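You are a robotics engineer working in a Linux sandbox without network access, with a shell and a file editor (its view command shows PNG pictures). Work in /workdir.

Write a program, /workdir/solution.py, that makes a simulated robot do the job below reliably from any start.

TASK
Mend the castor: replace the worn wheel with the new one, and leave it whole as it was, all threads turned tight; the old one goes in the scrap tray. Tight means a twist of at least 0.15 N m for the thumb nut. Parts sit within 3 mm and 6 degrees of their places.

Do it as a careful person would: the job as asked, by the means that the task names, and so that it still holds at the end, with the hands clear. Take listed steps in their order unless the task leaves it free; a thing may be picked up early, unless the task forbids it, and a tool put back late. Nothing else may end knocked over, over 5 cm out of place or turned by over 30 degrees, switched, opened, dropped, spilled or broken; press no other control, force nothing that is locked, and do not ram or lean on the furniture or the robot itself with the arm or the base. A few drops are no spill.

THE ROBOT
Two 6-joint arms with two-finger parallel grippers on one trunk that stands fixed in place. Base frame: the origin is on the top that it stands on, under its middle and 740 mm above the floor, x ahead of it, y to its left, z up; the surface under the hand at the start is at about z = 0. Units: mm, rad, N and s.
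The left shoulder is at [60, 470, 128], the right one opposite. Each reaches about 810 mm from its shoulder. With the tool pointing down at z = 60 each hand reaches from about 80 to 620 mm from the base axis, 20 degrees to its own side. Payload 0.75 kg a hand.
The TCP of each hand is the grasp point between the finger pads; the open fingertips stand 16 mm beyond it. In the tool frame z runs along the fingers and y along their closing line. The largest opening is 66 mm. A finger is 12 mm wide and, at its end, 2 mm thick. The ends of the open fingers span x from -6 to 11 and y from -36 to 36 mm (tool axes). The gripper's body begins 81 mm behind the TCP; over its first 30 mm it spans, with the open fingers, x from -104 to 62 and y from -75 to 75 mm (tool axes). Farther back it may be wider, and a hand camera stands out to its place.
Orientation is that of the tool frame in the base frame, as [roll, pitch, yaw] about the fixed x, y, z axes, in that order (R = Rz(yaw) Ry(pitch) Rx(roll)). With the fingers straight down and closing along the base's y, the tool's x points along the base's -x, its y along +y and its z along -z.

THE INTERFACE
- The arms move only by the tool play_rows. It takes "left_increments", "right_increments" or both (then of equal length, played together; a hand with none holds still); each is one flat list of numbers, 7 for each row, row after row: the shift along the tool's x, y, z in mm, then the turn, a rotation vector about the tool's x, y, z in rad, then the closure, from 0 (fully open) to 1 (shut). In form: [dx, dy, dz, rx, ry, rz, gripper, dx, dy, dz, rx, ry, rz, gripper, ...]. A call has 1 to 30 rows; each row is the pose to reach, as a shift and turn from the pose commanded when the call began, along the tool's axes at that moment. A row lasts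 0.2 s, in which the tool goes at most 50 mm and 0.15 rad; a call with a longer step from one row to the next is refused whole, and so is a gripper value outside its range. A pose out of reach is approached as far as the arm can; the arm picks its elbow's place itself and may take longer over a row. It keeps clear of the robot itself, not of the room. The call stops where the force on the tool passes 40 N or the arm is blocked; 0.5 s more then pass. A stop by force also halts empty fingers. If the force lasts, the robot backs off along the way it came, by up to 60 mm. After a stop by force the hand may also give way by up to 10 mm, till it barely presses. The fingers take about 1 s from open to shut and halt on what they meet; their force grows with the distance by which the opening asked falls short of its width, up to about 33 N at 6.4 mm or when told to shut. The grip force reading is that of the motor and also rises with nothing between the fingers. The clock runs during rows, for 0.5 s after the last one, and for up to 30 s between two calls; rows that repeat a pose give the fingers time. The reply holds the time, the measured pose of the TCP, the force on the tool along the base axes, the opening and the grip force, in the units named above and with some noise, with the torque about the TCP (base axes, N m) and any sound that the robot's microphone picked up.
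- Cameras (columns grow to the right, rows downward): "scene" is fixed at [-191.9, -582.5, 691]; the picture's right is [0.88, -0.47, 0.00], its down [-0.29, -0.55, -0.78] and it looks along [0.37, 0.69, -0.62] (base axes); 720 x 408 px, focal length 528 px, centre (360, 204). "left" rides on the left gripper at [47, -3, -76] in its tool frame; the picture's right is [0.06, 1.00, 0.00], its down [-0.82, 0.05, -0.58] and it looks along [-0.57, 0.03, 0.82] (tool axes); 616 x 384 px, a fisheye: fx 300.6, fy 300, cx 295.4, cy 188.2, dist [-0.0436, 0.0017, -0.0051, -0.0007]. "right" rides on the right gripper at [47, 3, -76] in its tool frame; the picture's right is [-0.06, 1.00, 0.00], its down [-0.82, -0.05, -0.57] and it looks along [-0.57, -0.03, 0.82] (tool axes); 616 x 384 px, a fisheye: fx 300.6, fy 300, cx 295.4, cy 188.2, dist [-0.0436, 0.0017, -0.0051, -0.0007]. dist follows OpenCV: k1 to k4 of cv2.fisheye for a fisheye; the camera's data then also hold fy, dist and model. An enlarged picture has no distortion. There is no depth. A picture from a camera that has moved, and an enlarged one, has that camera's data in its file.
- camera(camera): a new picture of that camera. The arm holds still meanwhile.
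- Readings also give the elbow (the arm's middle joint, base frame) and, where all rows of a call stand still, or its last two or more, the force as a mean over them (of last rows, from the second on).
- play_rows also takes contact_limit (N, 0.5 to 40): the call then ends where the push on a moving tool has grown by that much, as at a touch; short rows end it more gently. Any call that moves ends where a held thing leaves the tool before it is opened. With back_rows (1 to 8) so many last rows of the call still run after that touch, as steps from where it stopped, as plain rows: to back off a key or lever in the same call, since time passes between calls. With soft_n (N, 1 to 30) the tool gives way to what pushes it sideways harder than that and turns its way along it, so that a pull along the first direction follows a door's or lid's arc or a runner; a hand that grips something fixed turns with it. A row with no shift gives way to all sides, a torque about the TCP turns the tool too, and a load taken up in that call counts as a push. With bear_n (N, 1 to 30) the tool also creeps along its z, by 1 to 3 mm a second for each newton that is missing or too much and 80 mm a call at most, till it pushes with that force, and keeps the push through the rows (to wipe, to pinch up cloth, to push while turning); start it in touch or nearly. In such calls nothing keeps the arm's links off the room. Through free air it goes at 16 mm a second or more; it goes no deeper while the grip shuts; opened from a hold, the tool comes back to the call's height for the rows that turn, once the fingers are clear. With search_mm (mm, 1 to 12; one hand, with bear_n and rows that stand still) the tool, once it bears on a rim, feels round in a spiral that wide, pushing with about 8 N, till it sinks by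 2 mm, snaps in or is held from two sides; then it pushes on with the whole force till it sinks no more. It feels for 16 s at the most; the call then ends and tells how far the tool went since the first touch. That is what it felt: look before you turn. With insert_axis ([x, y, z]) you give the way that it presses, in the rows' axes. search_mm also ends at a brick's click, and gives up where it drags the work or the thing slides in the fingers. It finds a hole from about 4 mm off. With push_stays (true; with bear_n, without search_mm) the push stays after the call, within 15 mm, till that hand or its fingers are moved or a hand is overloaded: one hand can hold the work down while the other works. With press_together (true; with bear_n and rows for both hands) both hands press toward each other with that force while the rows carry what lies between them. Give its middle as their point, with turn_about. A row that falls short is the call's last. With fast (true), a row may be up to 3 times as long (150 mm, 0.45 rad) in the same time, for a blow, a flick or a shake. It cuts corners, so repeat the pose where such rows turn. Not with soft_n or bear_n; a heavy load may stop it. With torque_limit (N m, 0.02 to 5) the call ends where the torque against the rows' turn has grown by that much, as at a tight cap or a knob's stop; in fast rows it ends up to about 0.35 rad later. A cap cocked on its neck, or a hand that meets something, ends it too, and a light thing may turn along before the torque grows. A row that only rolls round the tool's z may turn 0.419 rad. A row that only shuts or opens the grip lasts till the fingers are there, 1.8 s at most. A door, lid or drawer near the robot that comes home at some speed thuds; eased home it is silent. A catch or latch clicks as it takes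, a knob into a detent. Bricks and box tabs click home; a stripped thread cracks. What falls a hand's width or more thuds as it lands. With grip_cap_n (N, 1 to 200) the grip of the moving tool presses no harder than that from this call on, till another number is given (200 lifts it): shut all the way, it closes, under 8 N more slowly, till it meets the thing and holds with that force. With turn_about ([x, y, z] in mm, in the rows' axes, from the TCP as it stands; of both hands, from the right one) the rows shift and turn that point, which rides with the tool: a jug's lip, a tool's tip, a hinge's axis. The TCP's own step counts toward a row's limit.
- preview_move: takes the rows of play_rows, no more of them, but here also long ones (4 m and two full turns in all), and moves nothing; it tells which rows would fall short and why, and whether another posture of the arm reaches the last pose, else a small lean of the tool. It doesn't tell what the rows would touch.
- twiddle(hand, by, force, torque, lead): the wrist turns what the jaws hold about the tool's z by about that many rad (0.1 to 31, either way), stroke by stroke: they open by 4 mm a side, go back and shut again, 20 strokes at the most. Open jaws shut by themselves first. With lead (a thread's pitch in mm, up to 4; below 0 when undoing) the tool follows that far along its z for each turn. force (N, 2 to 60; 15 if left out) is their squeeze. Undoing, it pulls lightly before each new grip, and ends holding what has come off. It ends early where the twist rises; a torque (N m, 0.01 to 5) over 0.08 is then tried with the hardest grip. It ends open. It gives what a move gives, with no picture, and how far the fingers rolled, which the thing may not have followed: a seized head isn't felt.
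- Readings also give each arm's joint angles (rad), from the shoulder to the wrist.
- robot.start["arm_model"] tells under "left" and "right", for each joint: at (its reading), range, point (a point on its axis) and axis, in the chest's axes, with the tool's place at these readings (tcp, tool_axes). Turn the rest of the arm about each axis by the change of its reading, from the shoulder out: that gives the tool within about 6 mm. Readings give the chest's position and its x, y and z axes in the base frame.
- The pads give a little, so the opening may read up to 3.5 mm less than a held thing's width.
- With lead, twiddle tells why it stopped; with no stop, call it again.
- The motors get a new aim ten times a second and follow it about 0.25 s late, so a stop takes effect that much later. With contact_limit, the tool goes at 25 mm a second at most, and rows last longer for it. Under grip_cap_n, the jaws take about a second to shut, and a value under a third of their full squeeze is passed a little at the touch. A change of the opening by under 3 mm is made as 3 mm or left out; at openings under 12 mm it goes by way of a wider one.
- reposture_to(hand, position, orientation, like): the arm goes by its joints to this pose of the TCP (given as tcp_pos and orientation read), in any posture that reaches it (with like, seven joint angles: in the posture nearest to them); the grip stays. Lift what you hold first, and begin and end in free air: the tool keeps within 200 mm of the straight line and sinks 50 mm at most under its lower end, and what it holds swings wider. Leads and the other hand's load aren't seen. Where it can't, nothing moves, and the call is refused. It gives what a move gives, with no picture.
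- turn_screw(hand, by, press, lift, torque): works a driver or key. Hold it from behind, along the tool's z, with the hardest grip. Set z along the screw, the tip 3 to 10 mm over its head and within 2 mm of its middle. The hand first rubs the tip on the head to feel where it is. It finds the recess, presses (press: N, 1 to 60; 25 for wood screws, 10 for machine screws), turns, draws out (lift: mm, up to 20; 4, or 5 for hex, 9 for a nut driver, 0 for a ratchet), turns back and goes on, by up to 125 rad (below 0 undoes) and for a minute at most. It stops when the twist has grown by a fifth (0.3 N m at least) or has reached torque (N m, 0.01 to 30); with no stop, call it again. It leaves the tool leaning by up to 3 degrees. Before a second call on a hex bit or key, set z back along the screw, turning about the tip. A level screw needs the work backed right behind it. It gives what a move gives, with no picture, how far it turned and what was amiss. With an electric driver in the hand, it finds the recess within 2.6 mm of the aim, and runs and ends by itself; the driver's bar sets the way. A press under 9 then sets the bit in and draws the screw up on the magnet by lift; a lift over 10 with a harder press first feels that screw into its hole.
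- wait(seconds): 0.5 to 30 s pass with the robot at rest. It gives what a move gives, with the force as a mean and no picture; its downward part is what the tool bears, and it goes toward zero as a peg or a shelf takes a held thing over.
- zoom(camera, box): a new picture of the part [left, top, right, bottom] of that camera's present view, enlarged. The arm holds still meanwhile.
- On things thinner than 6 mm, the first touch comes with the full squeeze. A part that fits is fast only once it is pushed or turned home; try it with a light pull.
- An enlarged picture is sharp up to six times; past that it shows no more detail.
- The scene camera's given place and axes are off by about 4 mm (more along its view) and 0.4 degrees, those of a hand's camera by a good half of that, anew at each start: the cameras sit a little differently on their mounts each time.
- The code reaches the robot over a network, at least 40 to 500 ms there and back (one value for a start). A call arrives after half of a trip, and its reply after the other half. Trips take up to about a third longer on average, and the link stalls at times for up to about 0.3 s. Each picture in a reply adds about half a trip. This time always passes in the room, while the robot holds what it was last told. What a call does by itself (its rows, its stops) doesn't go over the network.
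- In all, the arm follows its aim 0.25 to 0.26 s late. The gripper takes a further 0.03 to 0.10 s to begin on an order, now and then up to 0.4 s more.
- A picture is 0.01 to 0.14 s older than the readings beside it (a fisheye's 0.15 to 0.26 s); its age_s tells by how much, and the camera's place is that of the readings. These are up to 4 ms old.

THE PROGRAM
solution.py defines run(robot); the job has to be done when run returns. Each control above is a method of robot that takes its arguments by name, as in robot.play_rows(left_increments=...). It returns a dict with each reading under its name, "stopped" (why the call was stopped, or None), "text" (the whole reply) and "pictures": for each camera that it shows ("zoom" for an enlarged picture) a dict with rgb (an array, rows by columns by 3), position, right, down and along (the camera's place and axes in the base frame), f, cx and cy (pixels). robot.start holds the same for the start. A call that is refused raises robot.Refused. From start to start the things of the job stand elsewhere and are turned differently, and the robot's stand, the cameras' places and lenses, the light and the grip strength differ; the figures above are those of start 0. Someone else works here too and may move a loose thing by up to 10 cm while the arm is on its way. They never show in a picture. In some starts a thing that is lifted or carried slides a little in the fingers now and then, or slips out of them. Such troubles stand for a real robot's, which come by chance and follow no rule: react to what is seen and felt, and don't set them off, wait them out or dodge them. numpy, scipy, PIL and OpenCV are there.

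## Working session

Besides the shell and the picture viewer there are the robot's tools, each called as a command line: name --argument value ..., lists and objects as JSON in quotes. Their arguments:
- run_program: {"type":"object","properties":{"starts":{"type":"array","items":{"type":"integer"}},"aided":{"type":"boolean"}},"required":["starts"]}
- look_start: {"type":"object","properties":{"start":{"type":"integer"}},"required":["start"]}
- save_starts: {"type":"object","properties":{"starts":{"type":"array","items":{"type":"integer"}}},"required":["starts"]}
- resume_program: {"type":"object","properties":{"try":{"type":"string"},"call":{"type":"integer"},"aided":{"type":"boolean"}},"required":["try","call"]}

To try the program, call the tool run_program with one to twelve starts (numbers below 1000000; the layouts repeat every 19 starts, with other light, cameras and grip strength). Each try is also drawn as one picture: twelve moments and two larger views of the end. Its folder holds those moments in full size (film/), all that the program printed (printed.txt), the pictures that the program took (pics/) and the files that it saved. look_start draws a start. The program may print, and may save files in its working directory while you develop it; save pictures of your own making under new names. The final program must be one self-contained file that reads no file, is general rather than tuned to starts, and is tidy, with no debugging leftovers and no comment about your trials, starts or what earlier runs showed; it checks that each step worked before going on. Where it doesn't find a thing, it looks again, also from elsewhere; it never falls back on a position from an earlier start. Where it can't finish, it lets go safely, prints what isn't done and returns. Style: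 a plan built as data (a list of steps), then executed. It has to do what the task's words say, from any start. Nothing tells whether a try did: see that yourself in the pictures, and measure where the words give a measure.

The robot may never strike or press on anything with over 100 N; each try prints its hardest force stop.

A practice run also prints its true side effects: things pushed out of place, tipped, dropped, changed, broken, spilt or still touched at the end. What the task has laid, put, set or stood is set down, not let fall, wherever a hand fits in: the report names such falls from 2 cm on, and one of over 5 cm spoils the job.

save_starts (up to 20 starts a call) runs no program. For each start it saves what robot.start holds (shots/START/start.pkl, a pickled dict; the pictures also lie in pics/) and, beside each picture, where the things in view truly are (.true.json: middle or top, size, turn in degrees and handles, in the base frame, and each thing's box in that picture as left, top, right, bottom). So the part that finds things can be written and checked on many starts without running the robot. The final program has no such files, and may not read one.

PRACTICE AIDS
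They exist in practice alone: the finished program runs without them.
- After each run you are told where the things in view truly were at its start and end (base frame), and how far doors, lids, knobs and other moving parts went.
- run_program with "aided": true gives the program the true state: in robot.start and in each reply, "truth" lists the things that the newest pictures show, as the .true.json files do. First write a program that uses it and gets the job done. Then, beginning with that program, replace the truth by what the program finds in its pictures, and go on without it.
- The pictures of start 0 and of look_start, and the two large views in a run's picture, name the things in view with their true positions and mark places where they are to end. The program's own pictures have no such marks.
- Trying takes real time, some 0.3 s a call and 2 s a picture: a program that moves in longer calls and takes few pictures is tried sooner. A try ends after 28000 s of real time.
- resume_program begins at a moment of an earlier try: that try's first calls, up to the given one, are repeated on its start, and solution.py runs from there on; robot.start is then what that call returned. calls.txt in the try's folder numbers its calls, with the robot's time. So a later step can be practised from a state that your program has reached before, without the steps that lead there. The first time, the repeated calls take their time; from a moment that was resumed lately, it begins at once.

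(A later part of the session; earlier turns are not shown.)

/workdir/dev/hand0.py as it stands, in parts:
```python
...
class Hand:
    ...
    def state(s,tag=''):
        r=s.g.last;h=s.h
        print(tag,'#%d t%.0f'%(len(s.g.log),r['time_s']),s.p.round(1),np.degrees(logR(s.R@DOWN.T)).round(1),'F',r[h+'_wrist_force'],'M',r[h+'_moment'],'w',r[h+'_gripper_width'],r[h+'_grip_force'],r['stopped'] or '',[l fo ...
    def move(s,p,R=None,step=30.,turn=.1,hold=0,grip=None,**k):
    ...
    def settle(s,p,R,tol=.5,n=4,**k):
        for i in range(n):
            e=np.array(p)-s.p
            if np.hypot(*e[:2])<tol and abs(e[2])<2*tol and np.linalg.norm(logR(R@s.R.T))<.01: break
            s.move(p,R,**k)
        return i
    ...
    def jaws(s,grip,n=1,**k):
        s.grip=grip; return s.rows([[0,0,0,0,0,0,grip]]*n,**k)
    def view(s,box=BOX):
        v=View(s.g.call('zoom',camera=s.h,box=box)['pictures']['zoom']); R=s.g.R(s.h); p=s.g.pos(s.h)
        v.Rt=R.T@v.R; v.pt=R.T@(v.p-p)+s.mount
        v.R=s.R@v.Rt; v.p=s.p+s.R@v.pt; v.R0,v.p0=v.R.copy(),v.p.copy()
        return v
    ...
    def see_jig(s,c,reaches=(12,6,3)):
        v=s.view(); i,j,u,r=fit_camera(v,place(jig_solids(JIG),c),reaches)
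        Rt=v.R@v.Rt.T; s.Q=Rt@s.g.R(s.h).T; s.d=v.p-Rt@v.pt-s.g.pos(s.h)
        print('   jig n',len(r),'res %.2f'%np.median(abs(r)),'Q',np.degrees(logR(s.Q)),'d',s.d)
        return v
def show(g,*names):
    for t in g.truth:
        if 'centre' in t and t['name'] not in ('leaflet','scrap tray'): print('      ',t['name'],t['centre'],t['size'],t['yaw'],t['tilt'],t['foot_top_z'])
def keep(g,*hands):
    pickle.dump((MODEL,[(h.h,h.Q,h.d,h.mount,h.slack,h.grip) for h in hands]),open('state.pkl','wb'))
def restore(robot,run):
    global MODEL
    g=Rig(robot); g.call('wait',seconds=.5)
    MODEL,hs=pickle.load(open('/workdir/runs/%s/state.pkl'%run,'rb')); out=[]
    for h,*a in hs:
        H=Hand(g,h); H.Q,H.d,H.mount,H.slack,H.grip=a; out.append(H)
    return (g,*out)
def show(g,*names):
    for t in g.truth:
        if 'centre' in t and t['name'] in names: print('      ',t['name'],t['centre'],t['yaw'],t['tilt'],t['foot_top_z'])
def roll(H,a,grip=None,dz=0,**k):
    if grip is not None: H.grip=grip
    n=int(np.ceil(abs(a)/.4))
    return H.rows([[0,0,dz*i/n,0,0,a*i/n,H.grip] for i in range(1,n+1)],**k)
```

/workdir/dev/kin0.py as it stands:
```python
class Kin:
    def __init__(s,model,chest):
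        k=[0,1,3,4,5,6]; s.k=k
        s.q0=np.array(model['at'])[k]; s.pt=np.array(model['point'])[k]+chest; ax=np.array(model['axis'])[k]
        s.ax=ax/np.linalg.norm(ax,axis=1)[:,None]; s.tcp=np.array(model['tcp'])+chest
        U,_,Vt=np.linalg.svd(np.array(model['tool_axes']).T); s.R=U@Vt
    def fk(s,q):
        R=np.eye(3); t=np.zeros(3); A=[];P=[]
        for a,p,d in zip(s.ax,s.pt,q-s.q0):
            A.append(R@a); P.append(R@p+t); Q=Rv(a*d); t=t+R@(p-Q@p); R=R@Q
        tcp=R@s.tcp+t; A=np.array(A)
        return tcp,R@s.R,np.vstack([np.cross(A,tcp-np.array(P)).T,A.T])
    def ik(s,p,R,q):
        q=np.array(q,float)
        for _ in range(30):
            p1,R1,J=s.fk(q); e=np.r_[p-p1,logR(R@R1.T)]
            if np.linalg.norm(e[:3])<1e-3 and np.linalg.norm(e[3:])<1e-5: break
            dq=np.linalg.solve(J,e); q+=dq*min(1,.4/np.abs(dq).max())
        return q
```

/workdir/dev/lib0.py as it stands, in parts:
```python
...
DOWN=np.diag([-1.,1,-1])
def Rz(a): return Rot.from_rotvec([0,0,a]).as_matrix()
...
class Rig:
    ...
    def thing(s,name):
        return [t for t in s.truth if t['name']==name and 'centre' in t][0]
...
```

```bash
cd /workdir; R=$(ls -d runs/* | tail -1); head -16 $R/printed.txt | cut -c1-150; python3 - <<E
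import glob,cv2,numpy as np
f=sorted(glob.glob('$R/pics/*zoom.png'))[-24:]
ims=[cv2.resize(cv2.imread(x),(308,308),interpolation=cv2.INTER_AREA) for x in f]
for i,x in zip(ims,f): cv2.putText(i,x[-12:-9],(2,12),0,.4,(0,255,255))
im=np.vstack([np.hstack(ims[i:i+6]) for i in range(0,24,6)])
cv2.imwrite('v/a.png',(255*(im/255.)**.7).astype('uint8'))
E
```

```text
nut up #3 t216 [240.5 -20.  129.1] [ -0.8  -0.4 -85.8] F [1.1, 0.7, -3.9] M [0.13, 0.0, 0.0] w 23.8 33.3  
       thumb nut [240.0, -20.0, 116.0] -52.0 1 [110.0, 122.0]
   jig n 411 res 0.11 Q [1.07 0.72 3.15] d [-4.36  2.64 -1.43]
put #11 t229 [ 302.5 -136.5   20.4] [ 0.4 -0.3 -0.3] F [2.5, 2.6, -0.1] M [0.06, -0.03, -0.04] w 23.8 33.5 stopped in row 10 (right hand): the force o
       thumb nut [305.0, -136.0, 6.0] 35.0 2 [0.0, 12.0]
       thumb nut [305.0, -136.0, 6.0] 35.0 0 [0.0, 11.0]
   jig n 531 res 0.10 Q [1.13 0.92 3.46] d [-4.46  2.32 -1.41]
   jig n 543 res 0.14 Q [1.14 0.94 3.26] d [-4.01  2.73 -0.79]
spacer #24 t243 [242.4 -20.6  90. ] [-0.2  0.  -0. ] F [-1.8, -3.7, 0.2] M [-0.12, 0.01, -0.02] w 43.7 0.1  
 #25 t244 [242.2 -20.2  90. ] [-0.2  0.   0.4] F [-1.1, -3.3, 2.5] M [-0.1, -0.02, 0.0] w 29.7 32.8  
up #27 t248 [241.6 -20.6 127.2] [-0.6  0.2  0.1] F [1.7, 1.8, -2.9] M [0.15, -0.13, 0.02] w 29.7 33.1  
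       spacer [239.0, -21.0, 115.0] -90.0 0 [111.0, 120.0]
   jig n 465 res 0.12 Q [1.16 0.99 3.37] d [-4.12  2.55 -1.76]
put #32 t256 [ 381.  -150.    15.4] [-0.2 -0.1 -0.2] F [0.8, 0.2, 1.7] M [0.09, -0.12, 0.02] w 29.7 33.2 stopped in row 12 (right hand): the force on 
       spacer [381.0, -151.0, 4.0] -90.0 1 [0.0, 8.0]
       spacer [380.0, -151.0, 4.0] -90.0 0 [0.0, 8.0]
```

View /workdir/v/a.png

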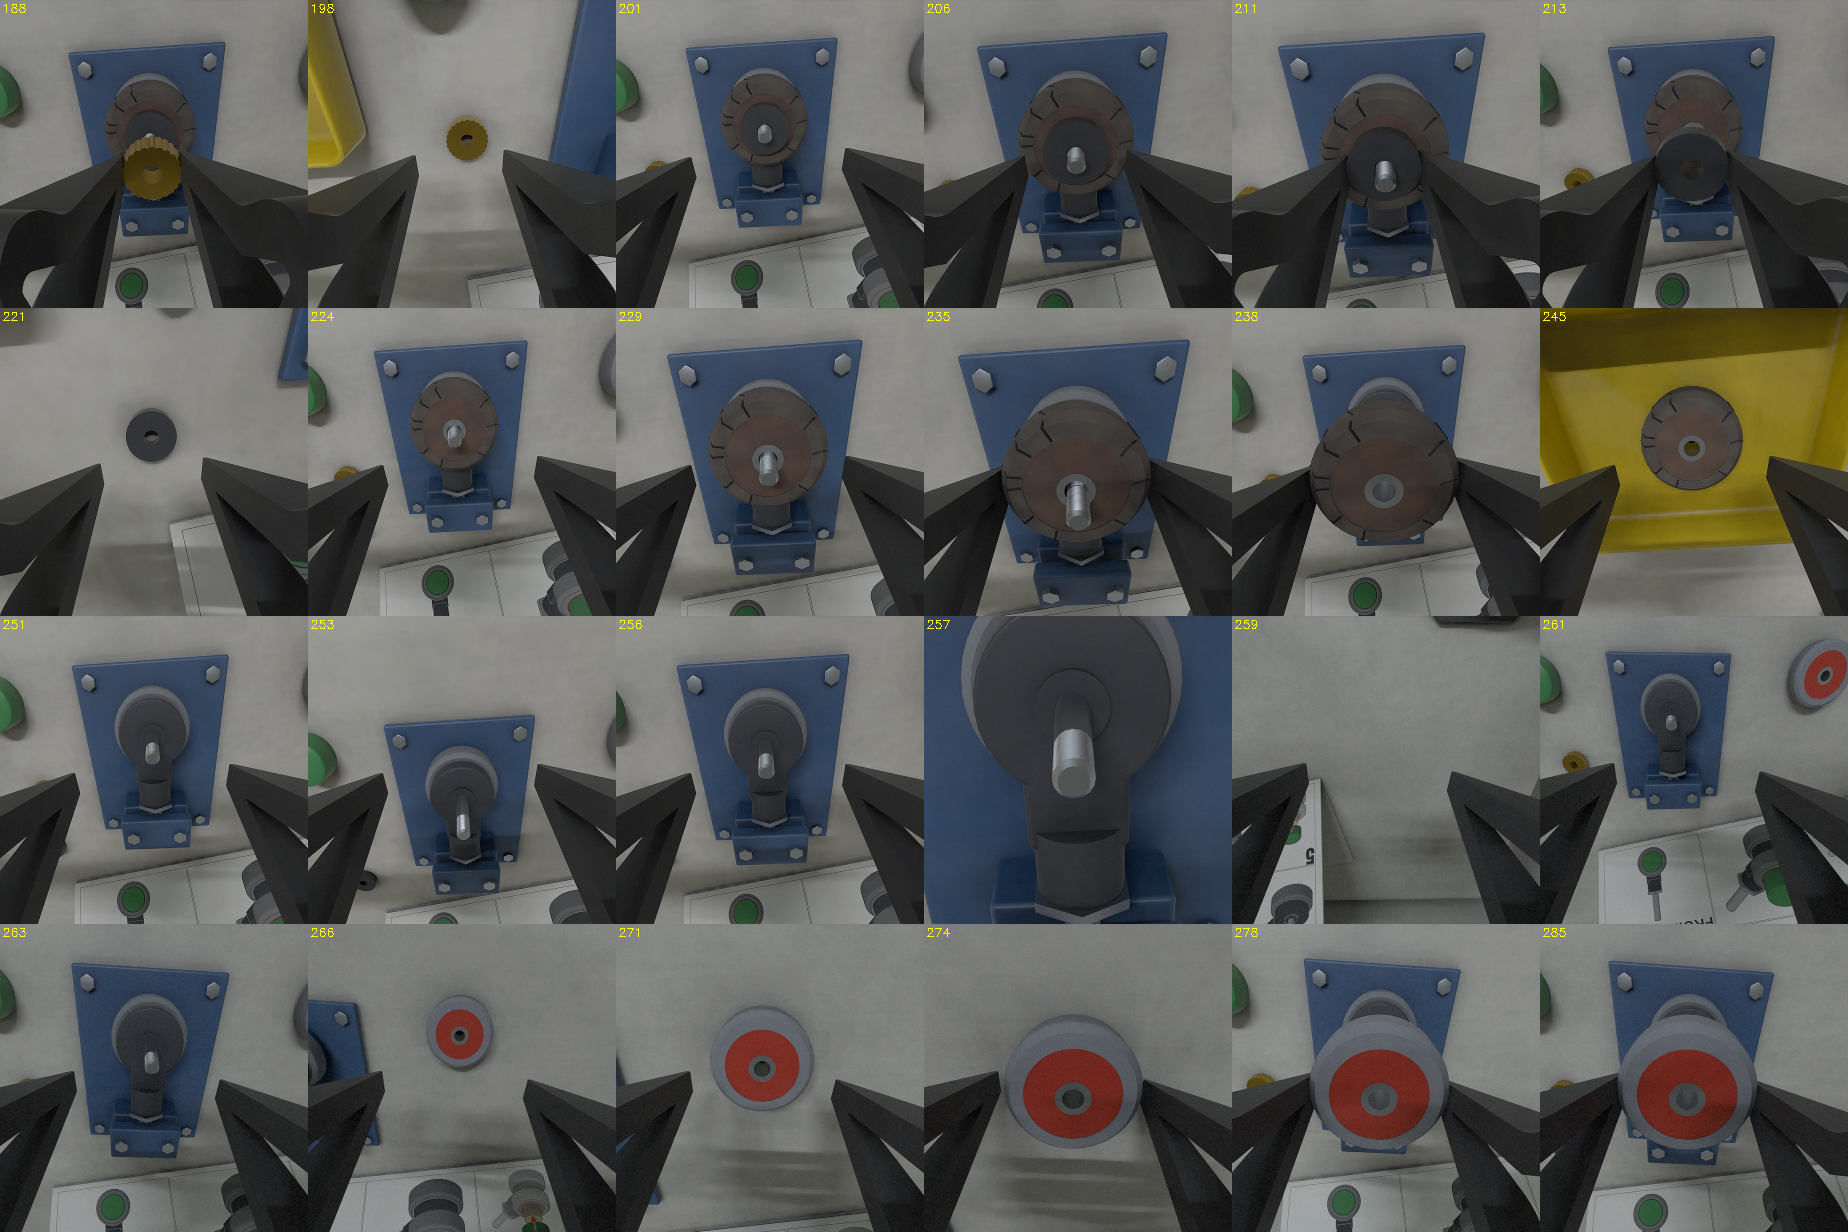

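```bash
cd /workdir; sed -i "s/r\['stopped'\] or '',/(r['stopped'] or '')[:70],/; s/'chest','left joints'/'chest','stopped in','left joints'/" dev/hand0.py; cat > dev/e11.py <<'E'
def run(robot):
    g,L,H=restore(robot,'014_start3'); c=np.array([240,-20,0.]); off=np.array([2.,0,0])
    def V(n): return np.array(g.thing(n)['centre'])*[1,1,0]
    L.move(c+off+[0,0,55],DOWN,step=3,contact_limit=8); L.state('wheel on'); show(g,'new wheel'); L.view()
    L.jaws(0); L.move(c+[0,0,140],DOWN,step=10); L.see_jig(c); show(g,'new wheel'); L.move([250,350,200],DOWN)
    def pick(n,z,grip,o):
        w=V(n); H.move(w+[0,0,140],DOWN,grip=grip); H.settle(w+o+[0,0,45],DOWN,tol=1,step=20); H.view(); H.settle(w+o+[0,0,z],DOWN,tol=1,step=5); H.state('at '+n)
        H.jaws(1); H.state(); H.view(); H.move(w+[0,0,140],DOWN); H.move(c+[0,0,140],DOWN); H.see_jig(c); show(g,n)
    pick('spacer',18,.3,off)
    H.settle(c+off+[0,0,118],DOWN,n=6); H.see_jig(c); H.state('over'); show(g,'spacer')
    H.move(c+off+[0,0,75],DOWN,step=3,contact_limit=8); H.state('spacer on'); show(g,'spacer')
    H.jaws(.3); H.move(c+[0,0,140],DOWN,step=10); H.see_jig(c); show(g,'spacer')
    pick('thumb nut',18.5,.4,off*0)
    R=Rz(2.5)@DOWN; H.move(c+[0,0,130],R); H.see_jig(c)
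    H.settle(c+[0,0,120],R,n=6); H.see_jig(c); H.state('over'); show(g,'thumb nut')
    H.move(c+[0,0,95],R,step=2,contact_limit=5); H.state('nut on'); show(g,'thumb nut')
    for i in range(14):
        r=roll(H,4.,torque_limit=.25); H.state('turned'); show(g,'thumb nut')
        if r['stopped']: break
        nz=g.thing('thumb nut')['foot_top_z'][0]
        H.jaws(.42); roll(H,-4.); 
        H.settle(c+[0,0,nz+18.5],R,tol=.9,n=3,step=4); H.jaws(1)
    keep(g,L,H)
E
cat dev/lib0.py dev/kin0.py dev/vis0.py dev/hand0.py dev/e11.py > solution.py
```

```text
(no output)
```

resume_program --try "014_start3" --call 244 --aided true

```text
start 3: the program ran to its end; ended at 408 s after 55 calls; force stops 3, the hardest at 48 N; side effects: castor body is still touched; picture: runs/015_start3/film.png
truly, at the start (base frame, mm): new wheel middle [212.0, 132.0, 11.0], turned -49.0 degrees; hub cap middle [240.0, -20.0, 87.0], turned -90.0 degrees; worn wheel middle [240.0, -20.0, 63.0], turned -90.0 degrees; scrap tray top [240.0, -260.0, 4.0], turned -90.0 degrees; leaflet middle [497.0, 86.0, 133.0], turned -77.0 degrees; scrap tray middle [240.0, -260.0, 20.0], turned -90.0 degrees
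truly, at the end (base frame, mm): new wheel middle [240.0, -20.0, 63.0], turned -46.0 degrees; spacer middle [240.0, -19.0, 78.0], turned -71.0 degrees; thumb nut middle [293.0, -157.0, 6.0], turned 30.0 degrees; hub cap middle [217.0, -149.0, 13.0], turned -90.0 degrees; worn wheel middle [240.0, -280.0, 15.0], turned -87.0 degrees; leaflet middle [497.0, 86.0, 133.0], turned -77.0 degrees; scrap tray middle [240.0, -280.0, 20.0], turned -89.0 degrees
9 stopped in row 8 (left hand): the force on the tool changed by as much 
       new wheel [240.0, -20.0, 106.0] -48.0 1 [95.0, 118.0]
   jig n 528 res 0.13 Q [ 2.98 -1.03 -2.82] d [ 2.62  5.81 -3.49]
       new wheel [240.0, -20.0, 63.0] -46.0 0 [52.0, 74.0]
at spacer #15 t349 [ 381.3 -150.5   18. ] [-0.1 -0.3  0. ] F [-2.2, -1.8, 0.3] M [0.06, 0.02, -0.02] w 45.9 0.0  
 #16 t350 [ 381.1 -150.8   17.1] [-0.2 -0.   0. ] F [-2.6, -3.0, 1.7] M [0.11, -0.14, 0.01] w 28.6 32.4  
   jig n 423 res 0.12 Q [1.08 0.88 3.45] d [-4.71  2.38 -1.88]
       spacer [236.0, -19.0, 132.0] -70.0 0 [127.0, 136.0]
   jig n 469 res 0.14 Q [1.17 0.89 3.33] d [-4.41  2.5  -1.49]
over #23 t356 [242.3 -19.4 117.7] [ 0.1 -0.3 -0.2] F [-0.5, 0.3, 1.7] M [-0.18, 0.04, 0.03] w 28.6 33.2  
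       spacer [240.0, -20.0, 104.0] -71.0 1 [100.0, 108.0]
spacer on #24 t360 [242.8 -20.2  91.3] [ 0.1  0.1 -0.5] F [-1.0, -0.6, 0.1] M [0.17, -0.14, 0.02] w 28.6 32.8 stopped in row 12 (right hand): the force on the tool changed by as mu 
       spacer [240.0, -20.0, 78.0] -71.0 1 [74.0, 82.0]
   jig n 513 res 0.13 Q [1.19 0.94 3.43] d [-4.35  2.56 -1.79]
       spacer [240.0, -20.0, 78.0] -71.0 0 [74.0, 82.0]
at thumb nut #32 t370 [ 305.  -136.5   17.2] [ 0.2 -0.1  0.1] F [-0.2, 0.8, 2.0] M [-0.07, 0.13, -0.03] w 39.7 0.0  
 #33 t371 [ 304.7 -137.    16.5] [ 0.1 -0.   0.1] F [-1.6, -1.2, 3.5] M [-0.02, 0.02, 0.02] w 24.0 32.6  
   jig n 325 res 0.14 Q [0.83 0.77 3.45] d [-5.27  2.84 -1.69]
       thumb nut [293.0, -157.0, 6.0] 30.0 0 [0.0, 11.0]
   jig n 275 res 0.05 Q [1.31 0.74 3.34] d [-2.31  0.8  -1.76]
   jig n 254 res 0.07 Q [1.31 0.7  3.33] d [-2.31  0.88 -1.62]
over #46 t387 [240.5 -19.4 122.3] [  0.4  -0.1 143. ] F [-0.1, 0.6, -3.8] M [0.11, -0.1, 0.06] w 0.0 25.5  
       thumb nut [293.0, -157.0, 6.0] 30.0 0 [0.0, 11.0]
nut on #47 t389 [240.9 -18.7 122.5] [  0.6  -0.6 143. ] F [-1.6, -1.0, -0.6] M [0.12, -0.12, 0.01] w 0.0 25.7 stopped in row 1 (right hand): the force on the tool changed by as muc 
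       thumb nut [293.0, -157.0, 6.0] 30.0 0 [0.0, 11.0]
turned #48 t392 [241.3 -18.2 121.5] [  0.5   0.5 -85.9] F [0.2, 0.7, -0.3] M [0.01, 0.01, 0.0] w 0.0 25.8  
       thumb nut [293.0, -157.0, 6.0] 30.0 0 [0.0, 11.0]
turned #55 t408 [239.6 -19.7  96.9] [ 2.2 -4.  96.4] F [-1.6, -1.2, 0.5] M [0.38, 0.26, -0.22] w 7.3 33.3 stopped in row 3 (right hand): the torque grew by the amount asked; th ['stops so far: 3, the hardest at 48 N']
       thumb nut [293.0, -157.0, 6.0] 30.0 0 [0.0, 11.0]
```

```bash
cd /workdir; R=$(ls -d runs/* | tail -1); head -30 $R/printed.txt | cut -c1-190
```

```text
wheel on #2 t333 [241.4 -20.1 116.1] [-0.5 -0.1  0. ] F [-2.9, 10.6, -3.0] M [-0.22, -0.03, 0.02] w 56.2 32.9 stopped in row 8 (left hand): the force on the tool changed by as much 
       new wheel [240.0, -20.0, 106.0] -48.0 1 [95.0, 118.0]
   jig n 528 res 0.13 Q [ 2.98 -1.03 -2.82] d [ 2.62  5.81 -3.49]
       new wheel [240.0, -20.0, 63.0] -46.0 0 [52.0, 74.0]
at spacer #15 t349 [ 381.3 -150.5   18. ] [-0.1 -0.3  0. ] F [-2.2, -1.8, 0.3] M [0.06, 0.02, -0.02] w 45.9 0.0  
 #16 t350 [ 381.1 -150.8   17.1] [-0.2 -0.   0. ] F [-2.6, -3.0, 1.7] M [0.11, -0.14, 0.01] w 28.6 32.4  
   jig n 423 res 0.12 Q [1.08 0.88 3.45] d [-4.71  2.38 -1.88]
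       spacer [236.0, -19.0, 132.0] -70.0 0 [127.0, 136.0]
   jig n 469 res 0.14 Q [1.17 0.89 3.33] d [-4.41  2.5  -1.49]
over #23 t356 [242.3 -19.4 117.7] [ 0.1 -0.3 -0.2] F [-0.5, 0.3, 1.7] M [-0.18, 0.04, 0.03] w 28.6 33.2  
       spacer [240.0, -20.0, 104.0] -71.0 1 [100.0, 108.0]
spacer on #24 t360 [242.8 -20.2  91.3] [ 0.1  0.1 -0.5] F [-1.0, -0.6, 0.1] M [0.17, -0.14, 0.02] w 28.6 32.8 stopped in row 12 (right hand): the force on the tool changed by as mu 
       spacer [240.0, -20.0, 78.0] -71.0 1 [74.0, 82.0]
   jig n 513 res 0.13 Q [1.19 0.94 3.43] d [-4.35  2.56 -1.79]
       spacer [240.0, -20.0, 78.0] -71.0 0 [74.0, 82.0]
at thumb nut #32 t370 [ 305.  -136.5   17.2] [ 0.2 -0.1  0.1] F [-0.2, 0.8, 2.0] M [-0.07, 0.13, -0.03] w 39.7 0.0  
 #33 t371 [ 304.7 -137.    16.5] [ 0.1 -0.   0.1] F [-1.6, -1.2, 3.5] M [-0.02, 0.02, 0.02] w 24.0 32.6  
   jig n 325 res 0.14 Q [0.83 0.77 3.45] d [-5.27  2.84 -1.69]
       thumb nut [293.0, -157.0, 6.0] 30.0 0 [0.0, 11.0]
   jig n 275 res 0.05 Q [1.31 0.74 3.34] d [-2.31  0.8  -1.76]
   jig n 254 res 0.07 Q [1.31 0.7  3.33] d [-2.31  0.88 -1.62]
over #46 t387 [240.5 -19.4 122.3] [  0.4  -0.1 143. ] F [-0.1, 0.6, -3.8] M [0.11, -0.1, 0.06] w 0.0 25.5  
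       thumb nut [293.0, -157.0, 6.0] 30.0 0 [0.0, 11.0]
nut on #47 t389 [240.9 -18.7 122.5] [  0.6  -0.6 143. ] F [-1.6, -1.0, -0.6] M [0.12, -0.12, 0.01] w 0.0 25.7 stopped in row 1 (right hand): the force on the tool changed by as muc 
       thumb nut [293.0, -157.0, 6.0] 30.0 0 [0.0, 11.0]
turned #48 t392 [241.3 -18.2 121.5] [  0.5   0.5 -85.9] F [0.2, 0.7, -0.3] M [0.01, 0.01, 0.0] w 0.0 25.8  
       thumb nut [293.0, -157.0, 6.0] 30.0 0 [0.0, 11.0]
turned #55 t408 [239.6 -19.7  96.9] [ 2.2 -4.  96.4] F [-1.6, -1.2, 0.5] M [0.38, 0.26, -0.22] w 7.3 33.3 stopped in row 3 (right hand): the torque grew by the amount asked; th ['stops so fa
       thumb nut [293.0, -157.0, 6.0] 30.0 0 [0.0, 11.0]
```

```bash
cd /workdir; ls; ls dev runs; wc -l dev/*.py
```

```text
dev
pics
runs
shots
solution.py
start0
v
dev:
ba0.py
cal1.py
cal2.py
e1.py
e10.py
e11.py
e2.py
e3.py
e4.py
e5.py
e6.py
e7.py
e8.py
e9.py
hand0.py
kin0.py
lib0.py
off.py
plot.py
sheet.py
vis0.py

runs:
002_start1
003_start18
004_start0
005_start2
006_start5
007_start5
008_start15
008_start3
009_start3
010_start3
011_start3
012_start3
013_start3
014_start3
015_start3
   32 dev/ba0.py
   22 dev/cal1.py
   43 dev/cal2.py
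   25 dev/e1.py
   27 dev/e10.py
   23 dev/e11.py
   26 dev/e2.py
   23 dev/e3.py
   25 dev/e4.py
   25 dev/e5.py
   11 dev/e6.py
   15 dev/e7.py
   27 dev/e8.py
   17 dev/e9.py
   74 dev/hand0.py
   19 dev/kin0.py
   35 dev/lib0.py
   10 dev/off.py
   11 dev/plot.py
   14 dev/sheet.py
  108 dev/vis0.py
  612 total
```

```bash
cd /workdir; cat dev/lib0.py dev/kin0.py dev/vis0.py dev/hand0.py
```

```text
import numpy as np, pickle, time
from scipy.spatial.transform import Rotation as Rot
np.set_printoptions(precision=2,suppress=True,linewidth=150)
DOWN=np.diag([-1.,1,-1])
def Rz(a): return Rot.from_rotvec([0,0,a]).as_matrix()
def Rv(v): return Rot.from_rotvec(v).as_matrix()
def logR(R): return Rot.from_matrix(R).as_rotvec()
class Rig:
    def __init__(s,robot):
        s.robot=robot; s.last=robot.start; s.grip={'left':0.,'right':0.}; s.log=[]; s.truth=robot.start.get('truth')
    def call(s,name,show=False,**k):
        r=getattr(s.robot,name)(**k)
        if 'left_tcp_pos' in r: s.last=r
        if r.get('truth') is not None: s.truth=r['truth']
        s.log.append((name,k,r))
        if show: print(name,r['text'])
        return r
    def pos(s,h): return np.array(s.last[h+'_tcp_pos'],float)
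    def R(s,h): return Rot.from_euler('xyz',s.last[h+'_orientation']).as_matrix()
    def state(s,h,tag=''):
        r=s.last
        print(tag,'t',r['time_s'],s.pos(h),'rot',np.degrees(logR(s.R(h)@DOWN.T)),'F',r[h+'_wrist_force'],'M',r[h+'_moment'],'w',r[h+'_gripper_width'],r[h+'_grip_force'],'stop',r['stopped'],[l for l in r['text'].split('\n') if not l.startswith(('left_','right_','time_s','chest'))])
    def shift(s,h,d,w=(0,0,0),grip=None,step=30.,hold=0,**k):
        if grip is not None: s.grip[h]=grip
        R=s.R(h); d=R.T@np.array(d,float); w=R.T@np.array(w,float)
        n=int(min(30-hold,max(1,np.ceil(np.linalg.norm(d)/step),np.ceil(np.linalg.norm(w)/0.12))))
        rows=[]
        for i in list(range(1,n+1))+[n]*hold: rows+=[float(x) for x in (*(d*i/n),*(w*i/n),s.grip[h])]
        return s.call('play_rows',**{h+'_increments':rows},**k)
    def go(s,h,p,R=None,**k):
        w=(0,0,0) if R is None else logR(R@s.R(h).T)
        return s.shift(h,np.array(p,float)-s.pos(h),w,**k)
    def thing(s,name):
        return [t for t in s.truth if t['name']==name and 'centre' in t][0]
    def save(s,f='log.pkl'): pickle.dump((s.robot.start,s.log),open(f,'wb'))
class Kin:
    def __init__(s,model,chest):
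        k=[0,1,3,4,5,6]; s.k=k
        s.q0=np.array(model['at'])[k]; s.pt=np.array(model['point'])[k]+chest; ax=np.array(model['axis'])[k]
        s.ax=ax/np.linalg.norm(ax,axis=1)[:,None]; s.tcp=np.array(model['tcp'])+chest
        U,_,Vt=np.linalg.svd(np.array(model['tool_axes']).T); s.R=U@Vt
    def fk(s,q):
        R=np.eye(3); t=np.zeros(3); A=[];P=[]
        for a,p,d in zip(s.ax,s.pt,q-s.q0):
            A.append(R@a); P.append(R@p+t); Q=Rv(a*d); t=t+R@(p-Q@p); R=R@Q
        tcp=R@s.tcp+t; A=np.array(A)
        return tcp,R@s.R,np.vstack([np.cross(A,tcp-np.array(P)).T,A.T])
    def ik(s,p,R,q):
        q=np.array(q,float)
        for _ in range(30):
            p1,R1,J=s.fk(q); e=np.r_[p-p1,logR(R@R1.T)]
            if np.linalg.norm(e[:3])<1e-3 and np.linalg.norm(e[3:])<1e-5: break
            dq=np.linalg.solve(J,e); q+=dq*min(1,.4/np.abs(dq).max())
        return q
import cv2
from scipy.ndimage import map_coordinates, gaussian_filter1d
from scipy.spatial import ConvexHull
class View:
    def __init__(s,pic):
        s.rgb=pic['rgb']; s.f=pic['f']; s.c=np.array([pic['cx'],pic['cy']])
        A=np.array([pic['right'],pic['down'],pic['along']],float).T
        U,_,Vt=np.linalg.svd(A); s.R=U@Vt; s.p=np.array(pic['position'],float)
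        s.R0,s.p0=s.R.copy(),s.p.copy()
        im=s.rgb.astype(np.float32)
        sm=cv2.GaussianBlur(im,(0,0),2)[::4,::4].reshape(-1,3)
        v=sm.mean(1); sat=(sm.max(1)-sm.min(1))/(v+1)
        ok=sat<0.3; ok&=v>0.6*np.percentile(v[ok],90)
        s.white=np.median(sm[ok],0)
        s.im=im/s.white
        s.soft=cv2.GaussianBlur(s.im,(0,0),1.0)
    def proj(s,P,R=None,p=None):
        q=(np.asarray(P,float)-(s.p if p is None else p))@(s.R if R is None else R)
        return s.c+s.f*q[...,:2]/np.maximum(q[...,2:],1.)
    def ray(s,uv):
        uv=np.asarray(uv,float); d=np.concatenate([(uv-s.c)/s.f,np.ones(uv.shape[:-1]+(1,))],-1)
        return d@s.R.T
    def onplane(s,uv,z):
        d=s.ray(uv); return s.p+d*((z-s.p[2])/d[...,2:])
    def sample(s,uv):
        return cv2.remap(s.soft,uv[...,0].astype(np.float32),uv[...,1].astype(np.float32),cv2.INTER_LINEAR,borderMode=cv2.BORDER_REPLICATE)
def ring(r,z,n=48,c=(0,0),a0=0.):
    a=a0+np.arange(n)*2*np.pi/n
    return np.c_[c[0]+r*np.cos(a),c[1]+r*np.sin(a),np.full(n,float(z))]
def box(x0,x1,w,z0,z1): return np.array([(x,y,z) for x in (x0,x1) for y in (-w,w) for z in (z0,z1)],float)
def blue(c): return (c[...,2]-c[...,0])/(c[...,2]+c[...,0]+.05)
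def outline(view,P,gap=4.):
    """samples of the silhouette of a convex solid: ends i,j and share t"""
    uv=view.proj(P); h=cv2.convexHull(uv.astype(np.float32),returnPoints=False)[:,0]
    i,j=h,np.roll(h,-1); L=np.linalg.norm(uv[j]-uv[i],axis=1)
    S=np.r_[0,np.cumsum(L)]
    n=int(min(400,max(12,S[-1]/gap))); s=(np.arange(n)+.5)*S[-1]/n
    k=np.searchsorted(S,s)-1; t=(s-S[k])/L[k]
    i,j=i[k],j[k]; q=uv[i]+(uv[j]-uv[i])*t[:,None]
    d=(uv[j]-uv[i])/L[k][:,None]; nrm=np.c_[d[:,1],-d[:,0]]
    nrm*=np.sign(np.sum(nrm*(q-uv[h].mean(0)),1))[:,None]
    return i,j,q,nrm
def edges(view,q,nrm,reach,step_fn,ok_fn,least=0.03,side=4):
    """the best edge along each normal; step_fn(colour) rises outwards"""
    m=int(reach)+side+1; s=np.arange(-m,m+1.)
    tan=np.c_[-nrm[:,1],nrm[:,0]]
    pts=q[:,None]+s[None,:,None]*nrm[:,None]
    c=(view.sample(pts)+view.sample(pts+1.5*tan[:,None])+view.sample(pts-1.5*tan[:,None]))/3
    v=step_fn(c); g=np.zeros_like(v); g[:,1:-1]=(v[:,2:]-v[:,:-2])/2
    k=np.arange(side+1,2*m-side)
    H,W=view.soft.shape[:2]
    inside=(pts[...,0]>1)&(pts[...,0]<W-2)&(pts[...,1]>1)&(pts[...,1]<H-2)
    good=(g[:,k]>=g[:,k-1])&(g[:,k]>g[:,k+1])&(g[:,k]>least)&ok_fn(c[:,k-side],c[:,k+side])&inside[:,k-side]&inside[:,k+side]
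    score=np.where(good,g[:,k]*np.exp(-.5*(s[k]/reach)**2),0)
    b=score.argmax(1); r=np.arange(len(q)); found=score[r,b]>0; b=k[b]
    a0,a1,a2=g[r,b-1],g[r,b],g[r,b+1]
    off=s[b]+np.clip(.5*(a0-a2)/np.minimum(a0-2*a1+a2,-1e-9),-1,1)
    return found,q+off[:,None]*nrm
def line_res(A,B,u):
    d=B-A; return (d[:,0]*(u[:,1]-A[:,1])-d[:,1]*(u[:,0]-A[:,0]))/np.maximum(np.linalg.norm(d,axis=1),1e-6)
def robust_fit(res,x0,prior,scale,its=6,steps=None):
    x=x0.copy()
    for it in range(its):
        r=res(x); J=np.array([(res(x+e)-r)/1e-4 for e in np.eye(len(x))*1e-4]).T
        c=scale*max(1,4*0.5**it); w=1/(1+(r/c)**2)**2
        Hh=J.T@(J*w[:,None])+np.diag(prior**-2.)
        x=x-np.linalg.solve(Hh,J.T@(w*r)+x*prior**-2.)
    return x,res(x),Hh
JIG=dict(x0=-45.8,x1=113.6,w=59.75,pz=5.3,pb=0.,bx0=-34.15,bx1=101.9,by=48.,bz=10.15,br=5.73,cx=80.9,cy=20.,cz=64.1,cr=5.8,k0=65.4,k1=96.3,kw=29.6,kz=59.7,kb=48.7)
PLATE=(lambda c:c[...,0],lambda a,b:(blue(a)>.06)&(blue(b)<.08)&(b[...,0]>.5))
BOLT=(lambda c:-c[...,0],lambda a,b:(blue(b)>.15)&(blue(a)<.12)&(a[...,0]>.35))
def jig_solids(d):
    S=[(box(d['x0'],d['x1'],d['w'],d['pb'],d['pz']),PLATE,4),(box(d['k0'],d['k1'],d['kw'],d['kb'],d['kz']),PLATE,4)]
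    for sg in (-1,1):
        S+=[(ring(d['br'],d['bz'],6,(x,sg*d['by'])),BOLT,3) for x in (d['bx0'],d['bx1'])]
        S+=[(ring(d['cr'],d['cz'],6,(d['cx'],sg*d['cy'])),BOLT,3)]
    return S
def match(view,solids,reach):
    I,J,U=[],[],[]; n=0
    for P,(sf,of),side in solids:
        i,j,q,nrm=outline(view,P,2. if len(P)==6 else 4.)
        f,u=edges(view,q,nrm,reach,sf,of,side=side)
        I.append(i[f]+n);J.append(j[f]+n);U.append(u[f]); n+=len(P)
    return np.concatenate(I),np.concatenate(J),np.concatenate(U)
def fit_camera(view,solids,reaches=(40,20,10,5,3)):
    P=np.concatenate([s[0] for s in solids]); piv=P.mean(0)
    for reach in reaches:
        i,j,u=match(view,solids,reach); R0,p0=view.R,view.p
        def pose(x):
            Q=Rv(x[:3]); return Q@R0,p0+x[3:]
        def res(x):
            uv=view.proj(P,*pose(x)); return line_res(uv[i],uv[j],u)
        x,r,H=robust_fit(res,np.zeros(6),np.array([.02]*3+[3.]*3)*(1 if reach>10 else 3),max(.7,reach/6))
        view.R,view.p=pose(x)
    return i,j,u,r
def place(solids,c,yaw=0.): return [(P@Rz(yaw).T+[c[0],c[1],0],)+tuple(k) for P,*k in solids]
def draw(view,solids,pts=None,k=2,g=.7):
    im=cv2.resize((255*(view.rgb/255.)**g).astype(np.uint8),None,fx=k,fy=k,interpolation=cv2.INTER_CUBIC)
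    for P,*_ in solids:
        uv=(view.proj(P)+.5)*k-.5; h=cv2.convexHull((uv*16).astype(np.int32))
        cv2.polylines(im,[h],True,(255,255,0),1,cv2.LINE_AA,4)
    if pts is not None:
        for u in pts: cv2.circle(im,tuple((((u+.5)*k-.5)*16).astype(int).tolist()),20,(255,0,0),-1,cv2.LINE_AA,4)
    return im

FING=(lambda c:c.mean(-1),lambda a,b:(a.mean(-1)<.55)&(b.mean(-1)>a.mean(-1)+.25))
def fingers(w=66.):
    return [(np.array([(x,sg*(w/2+y),16.5) for x in (-2.2,7.7) for y in (0,1.7)]+[(x,sg*(w/2+y),-4) for x in (-5.7,11.7) for y in (0,11.4)]),FING,4) for sg in (-1,1)]
SLACK=np.array([.001,.009,.003,.001,.001,.001])
BOX=[150,0,450,300]
class Hand:
    def __init__(s,g,h):
        s.g,s.h=g,h; s.K=Kin(MODEL[h],np.array([0,0,128.]))
        s.Q=np.eye(3); s.d=np.zeros(3); s.mount=np.zeros(3); s.slack=np.zeros(6); s.grip=0.
    def q(s): return s.K.ik(s.g.pos(s.h),s.g.R(s.h),np.array(s.g.last[s.h+'_joint angles'])[s.K.k])
    @property
    def p(s): return s.g.pos(s.h)+s.d
    @property
    def R(s): return s.Q@s.g.R(s.h)
    def state(s,tag=''):
        r=s.g.last;h=s.h
        print(tag,'#%d t%.0f'%(len(s.g.log),r['time_s']),s.p.round(1),np.degrees(logR(s.R@DOWN.T)).round(1),'F',r[h+'_wrist_force'],'M',r[h+'_moment'],'w',r[h+'_gripper_width'],r[h+'_grip_force'],(r['stopped'] or '')[:70],[l for l in r['text'].split('\n') if not l.startswith(('left_','right_','time_s','chest','stopped in','left joints','right joints'))] or '')
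    def move(s,p,R=None,step=30.,turn=.1,hold=0,grip=None,**k):
        if grip is not None: s.grip=grip
        p0,R0=s.p,s.R; p=np.array(p,float); w=np.zeros(3) if R is None else logR(R@R0.T)
        n=int(min(30-hold,max(1,np.ceil(np.linalg.norm(p-p0)/step),np.ceil(np.linalg.norm(w)/turn))))
        q0=s.q(); cp,cR,_=s.K.fk(q0+s.slack); q=q0; sl=s.slack.copy(); rows=[]; qa=q0.copy()
        for i in range(1,n+1):
            q=s.K.ik(p0+(p-p0)*i/n-s.d,s.Q.T@Rv(w*i/n)@R0,q)
            big=abs(q-qa)>.0006; sl=np.where(big,np.sign(q-qa)*SLACK,sl); qa=np.where(big,q,qa)
            pp,RR,_=s.K.fk(q+sl); rows.append([*(cR.T@(pp-cp)),*logR(cR.T@RR),s.grip])
        rows+=rows[-1:]*hold
        r=s.g.call('play_rows',**{s.h+'_increments':[float(x) for x in np.ravel(rows)]},**k)
        s.slack=np.clip(q+sl-s.q(),-SLACK,SLACK)
        return r
    def settle(s,p,R,tol=.5,n=4,**k):
        for i in range(n):
            e=np.array(p)-s.p
            if np.hypot(*e[:2])<tol and abs(e[2])<2*tol and np.linalg.norm(logR(R@s.R.T))<.01: break
            s.move(p,R,**k)
        return i
    def rows(s,rows,**k):
        return s.g.call('play_rows',**{s.h+'_increments':[float(x) for x in np.ravel(rows)]},**k)
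    def jaws(s,grip,n=1,**k):
        s.grip=grip; return s.rows([[0,0,0,0,0,0,grip]]*n,**k)
    def view(s,box=BOX):
        v=View(s.g.call('zoom',camera=s.h,box=box)['pictures']['zoom']); R=s.g.R(s.h); p=s.g.pos(s.h)
        v.Rt=R.T@v.R; v.pt=R.T@(v.p-p)+s.mount
        v.R=s.R@v.Rt; v.p=s.p+s.R@v.pt; v.R0,v.p0=v.R.copy(),v.p.copy()
        return v
    def calibrate(s):
        v=s.view(); v.R,p0=v.Rt,v.pt; v.p=p0; S=fingers(); P=np.concatenate([x[0] for x in S])
        for reach in (25,12,6,3):
            i,j,u=match(v,S,reach); ok=~((P[i,2]<0)&(P[j,2]<0)); i,j,u=i[ok],j[ok],u[ok]
            def res(x):
                uv=v.proj(P,v.R,p0+x); return line_res(uv[i],uv[j],u)
            x,r,H=robust_fit(res,v.p-p0,np.ones(3)*3,max(.7,reach/6)); v.p=p0+x
        s.mount=s.mount+x; print('mount',s.mount,len(r),np.median(abs(r)))
    def see_jig(s,c,reaches=(12,6,3)):
        v=s.view(); i,j,u,r=fit_camera(v,place(jig_solids(JIG),c),reaches)
        Rt=v.R@v.Rt.T; s.Q=Rt@s.g.R(s.h).T; s.d=v.p-Rt@v.pt-s.g.pos(s.h)
        print('   jig n',len(r),'res %.2f'%np.median(abs(r)),'Q',np.degrees(logR(s.Q)),'d',s.d)
        return v
def show(g,*names):
    for t in g.truth:
        if 'centre' in t and t['name'] not in ('leaflet','scrap tray'): print('      ',t['name'],t['centre'],t['size'],t['yaw'],t['tilt'],t['foot_top_z'])
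def keep(g,*hands):
    pickle.dump((MODEL,[(h.h,h.Q,h.d,h.mount,h.slack,h.grip) for h in hands]),open('state.pkl','wb'))
def restore(robot,run):
    global MODEL
    g=Rig(robot); g.call('wait',seconds=.5)
    MODEL,hs=pickle.load(open('/workdir/runs/%s/state.pkl'%run,'rb')); out=[]
    for h,*a in hs:
        H=Hand(g,h); H.Q,H.d,H.mount,H.slack,H.grip=a; out.append(H)
    return (g,*out)
def show(g,*names):
    for t in g.truth:
        if 'centre' in t and t['name'] in names: print('      ',t['name'],t['centre'],t['yaw'],t['tilt'],t['foot_top_z'])
def roll(H,a,grip=None,dz=0,**k):
    if grip is not None: H.grip=grip
    n=int(np.ceil(abs(a)/.4))
    return H.rows([[0,0,dz*i/n,0,0,a*i/n,H.grip] for i in range(1,n+1)],**k)
```

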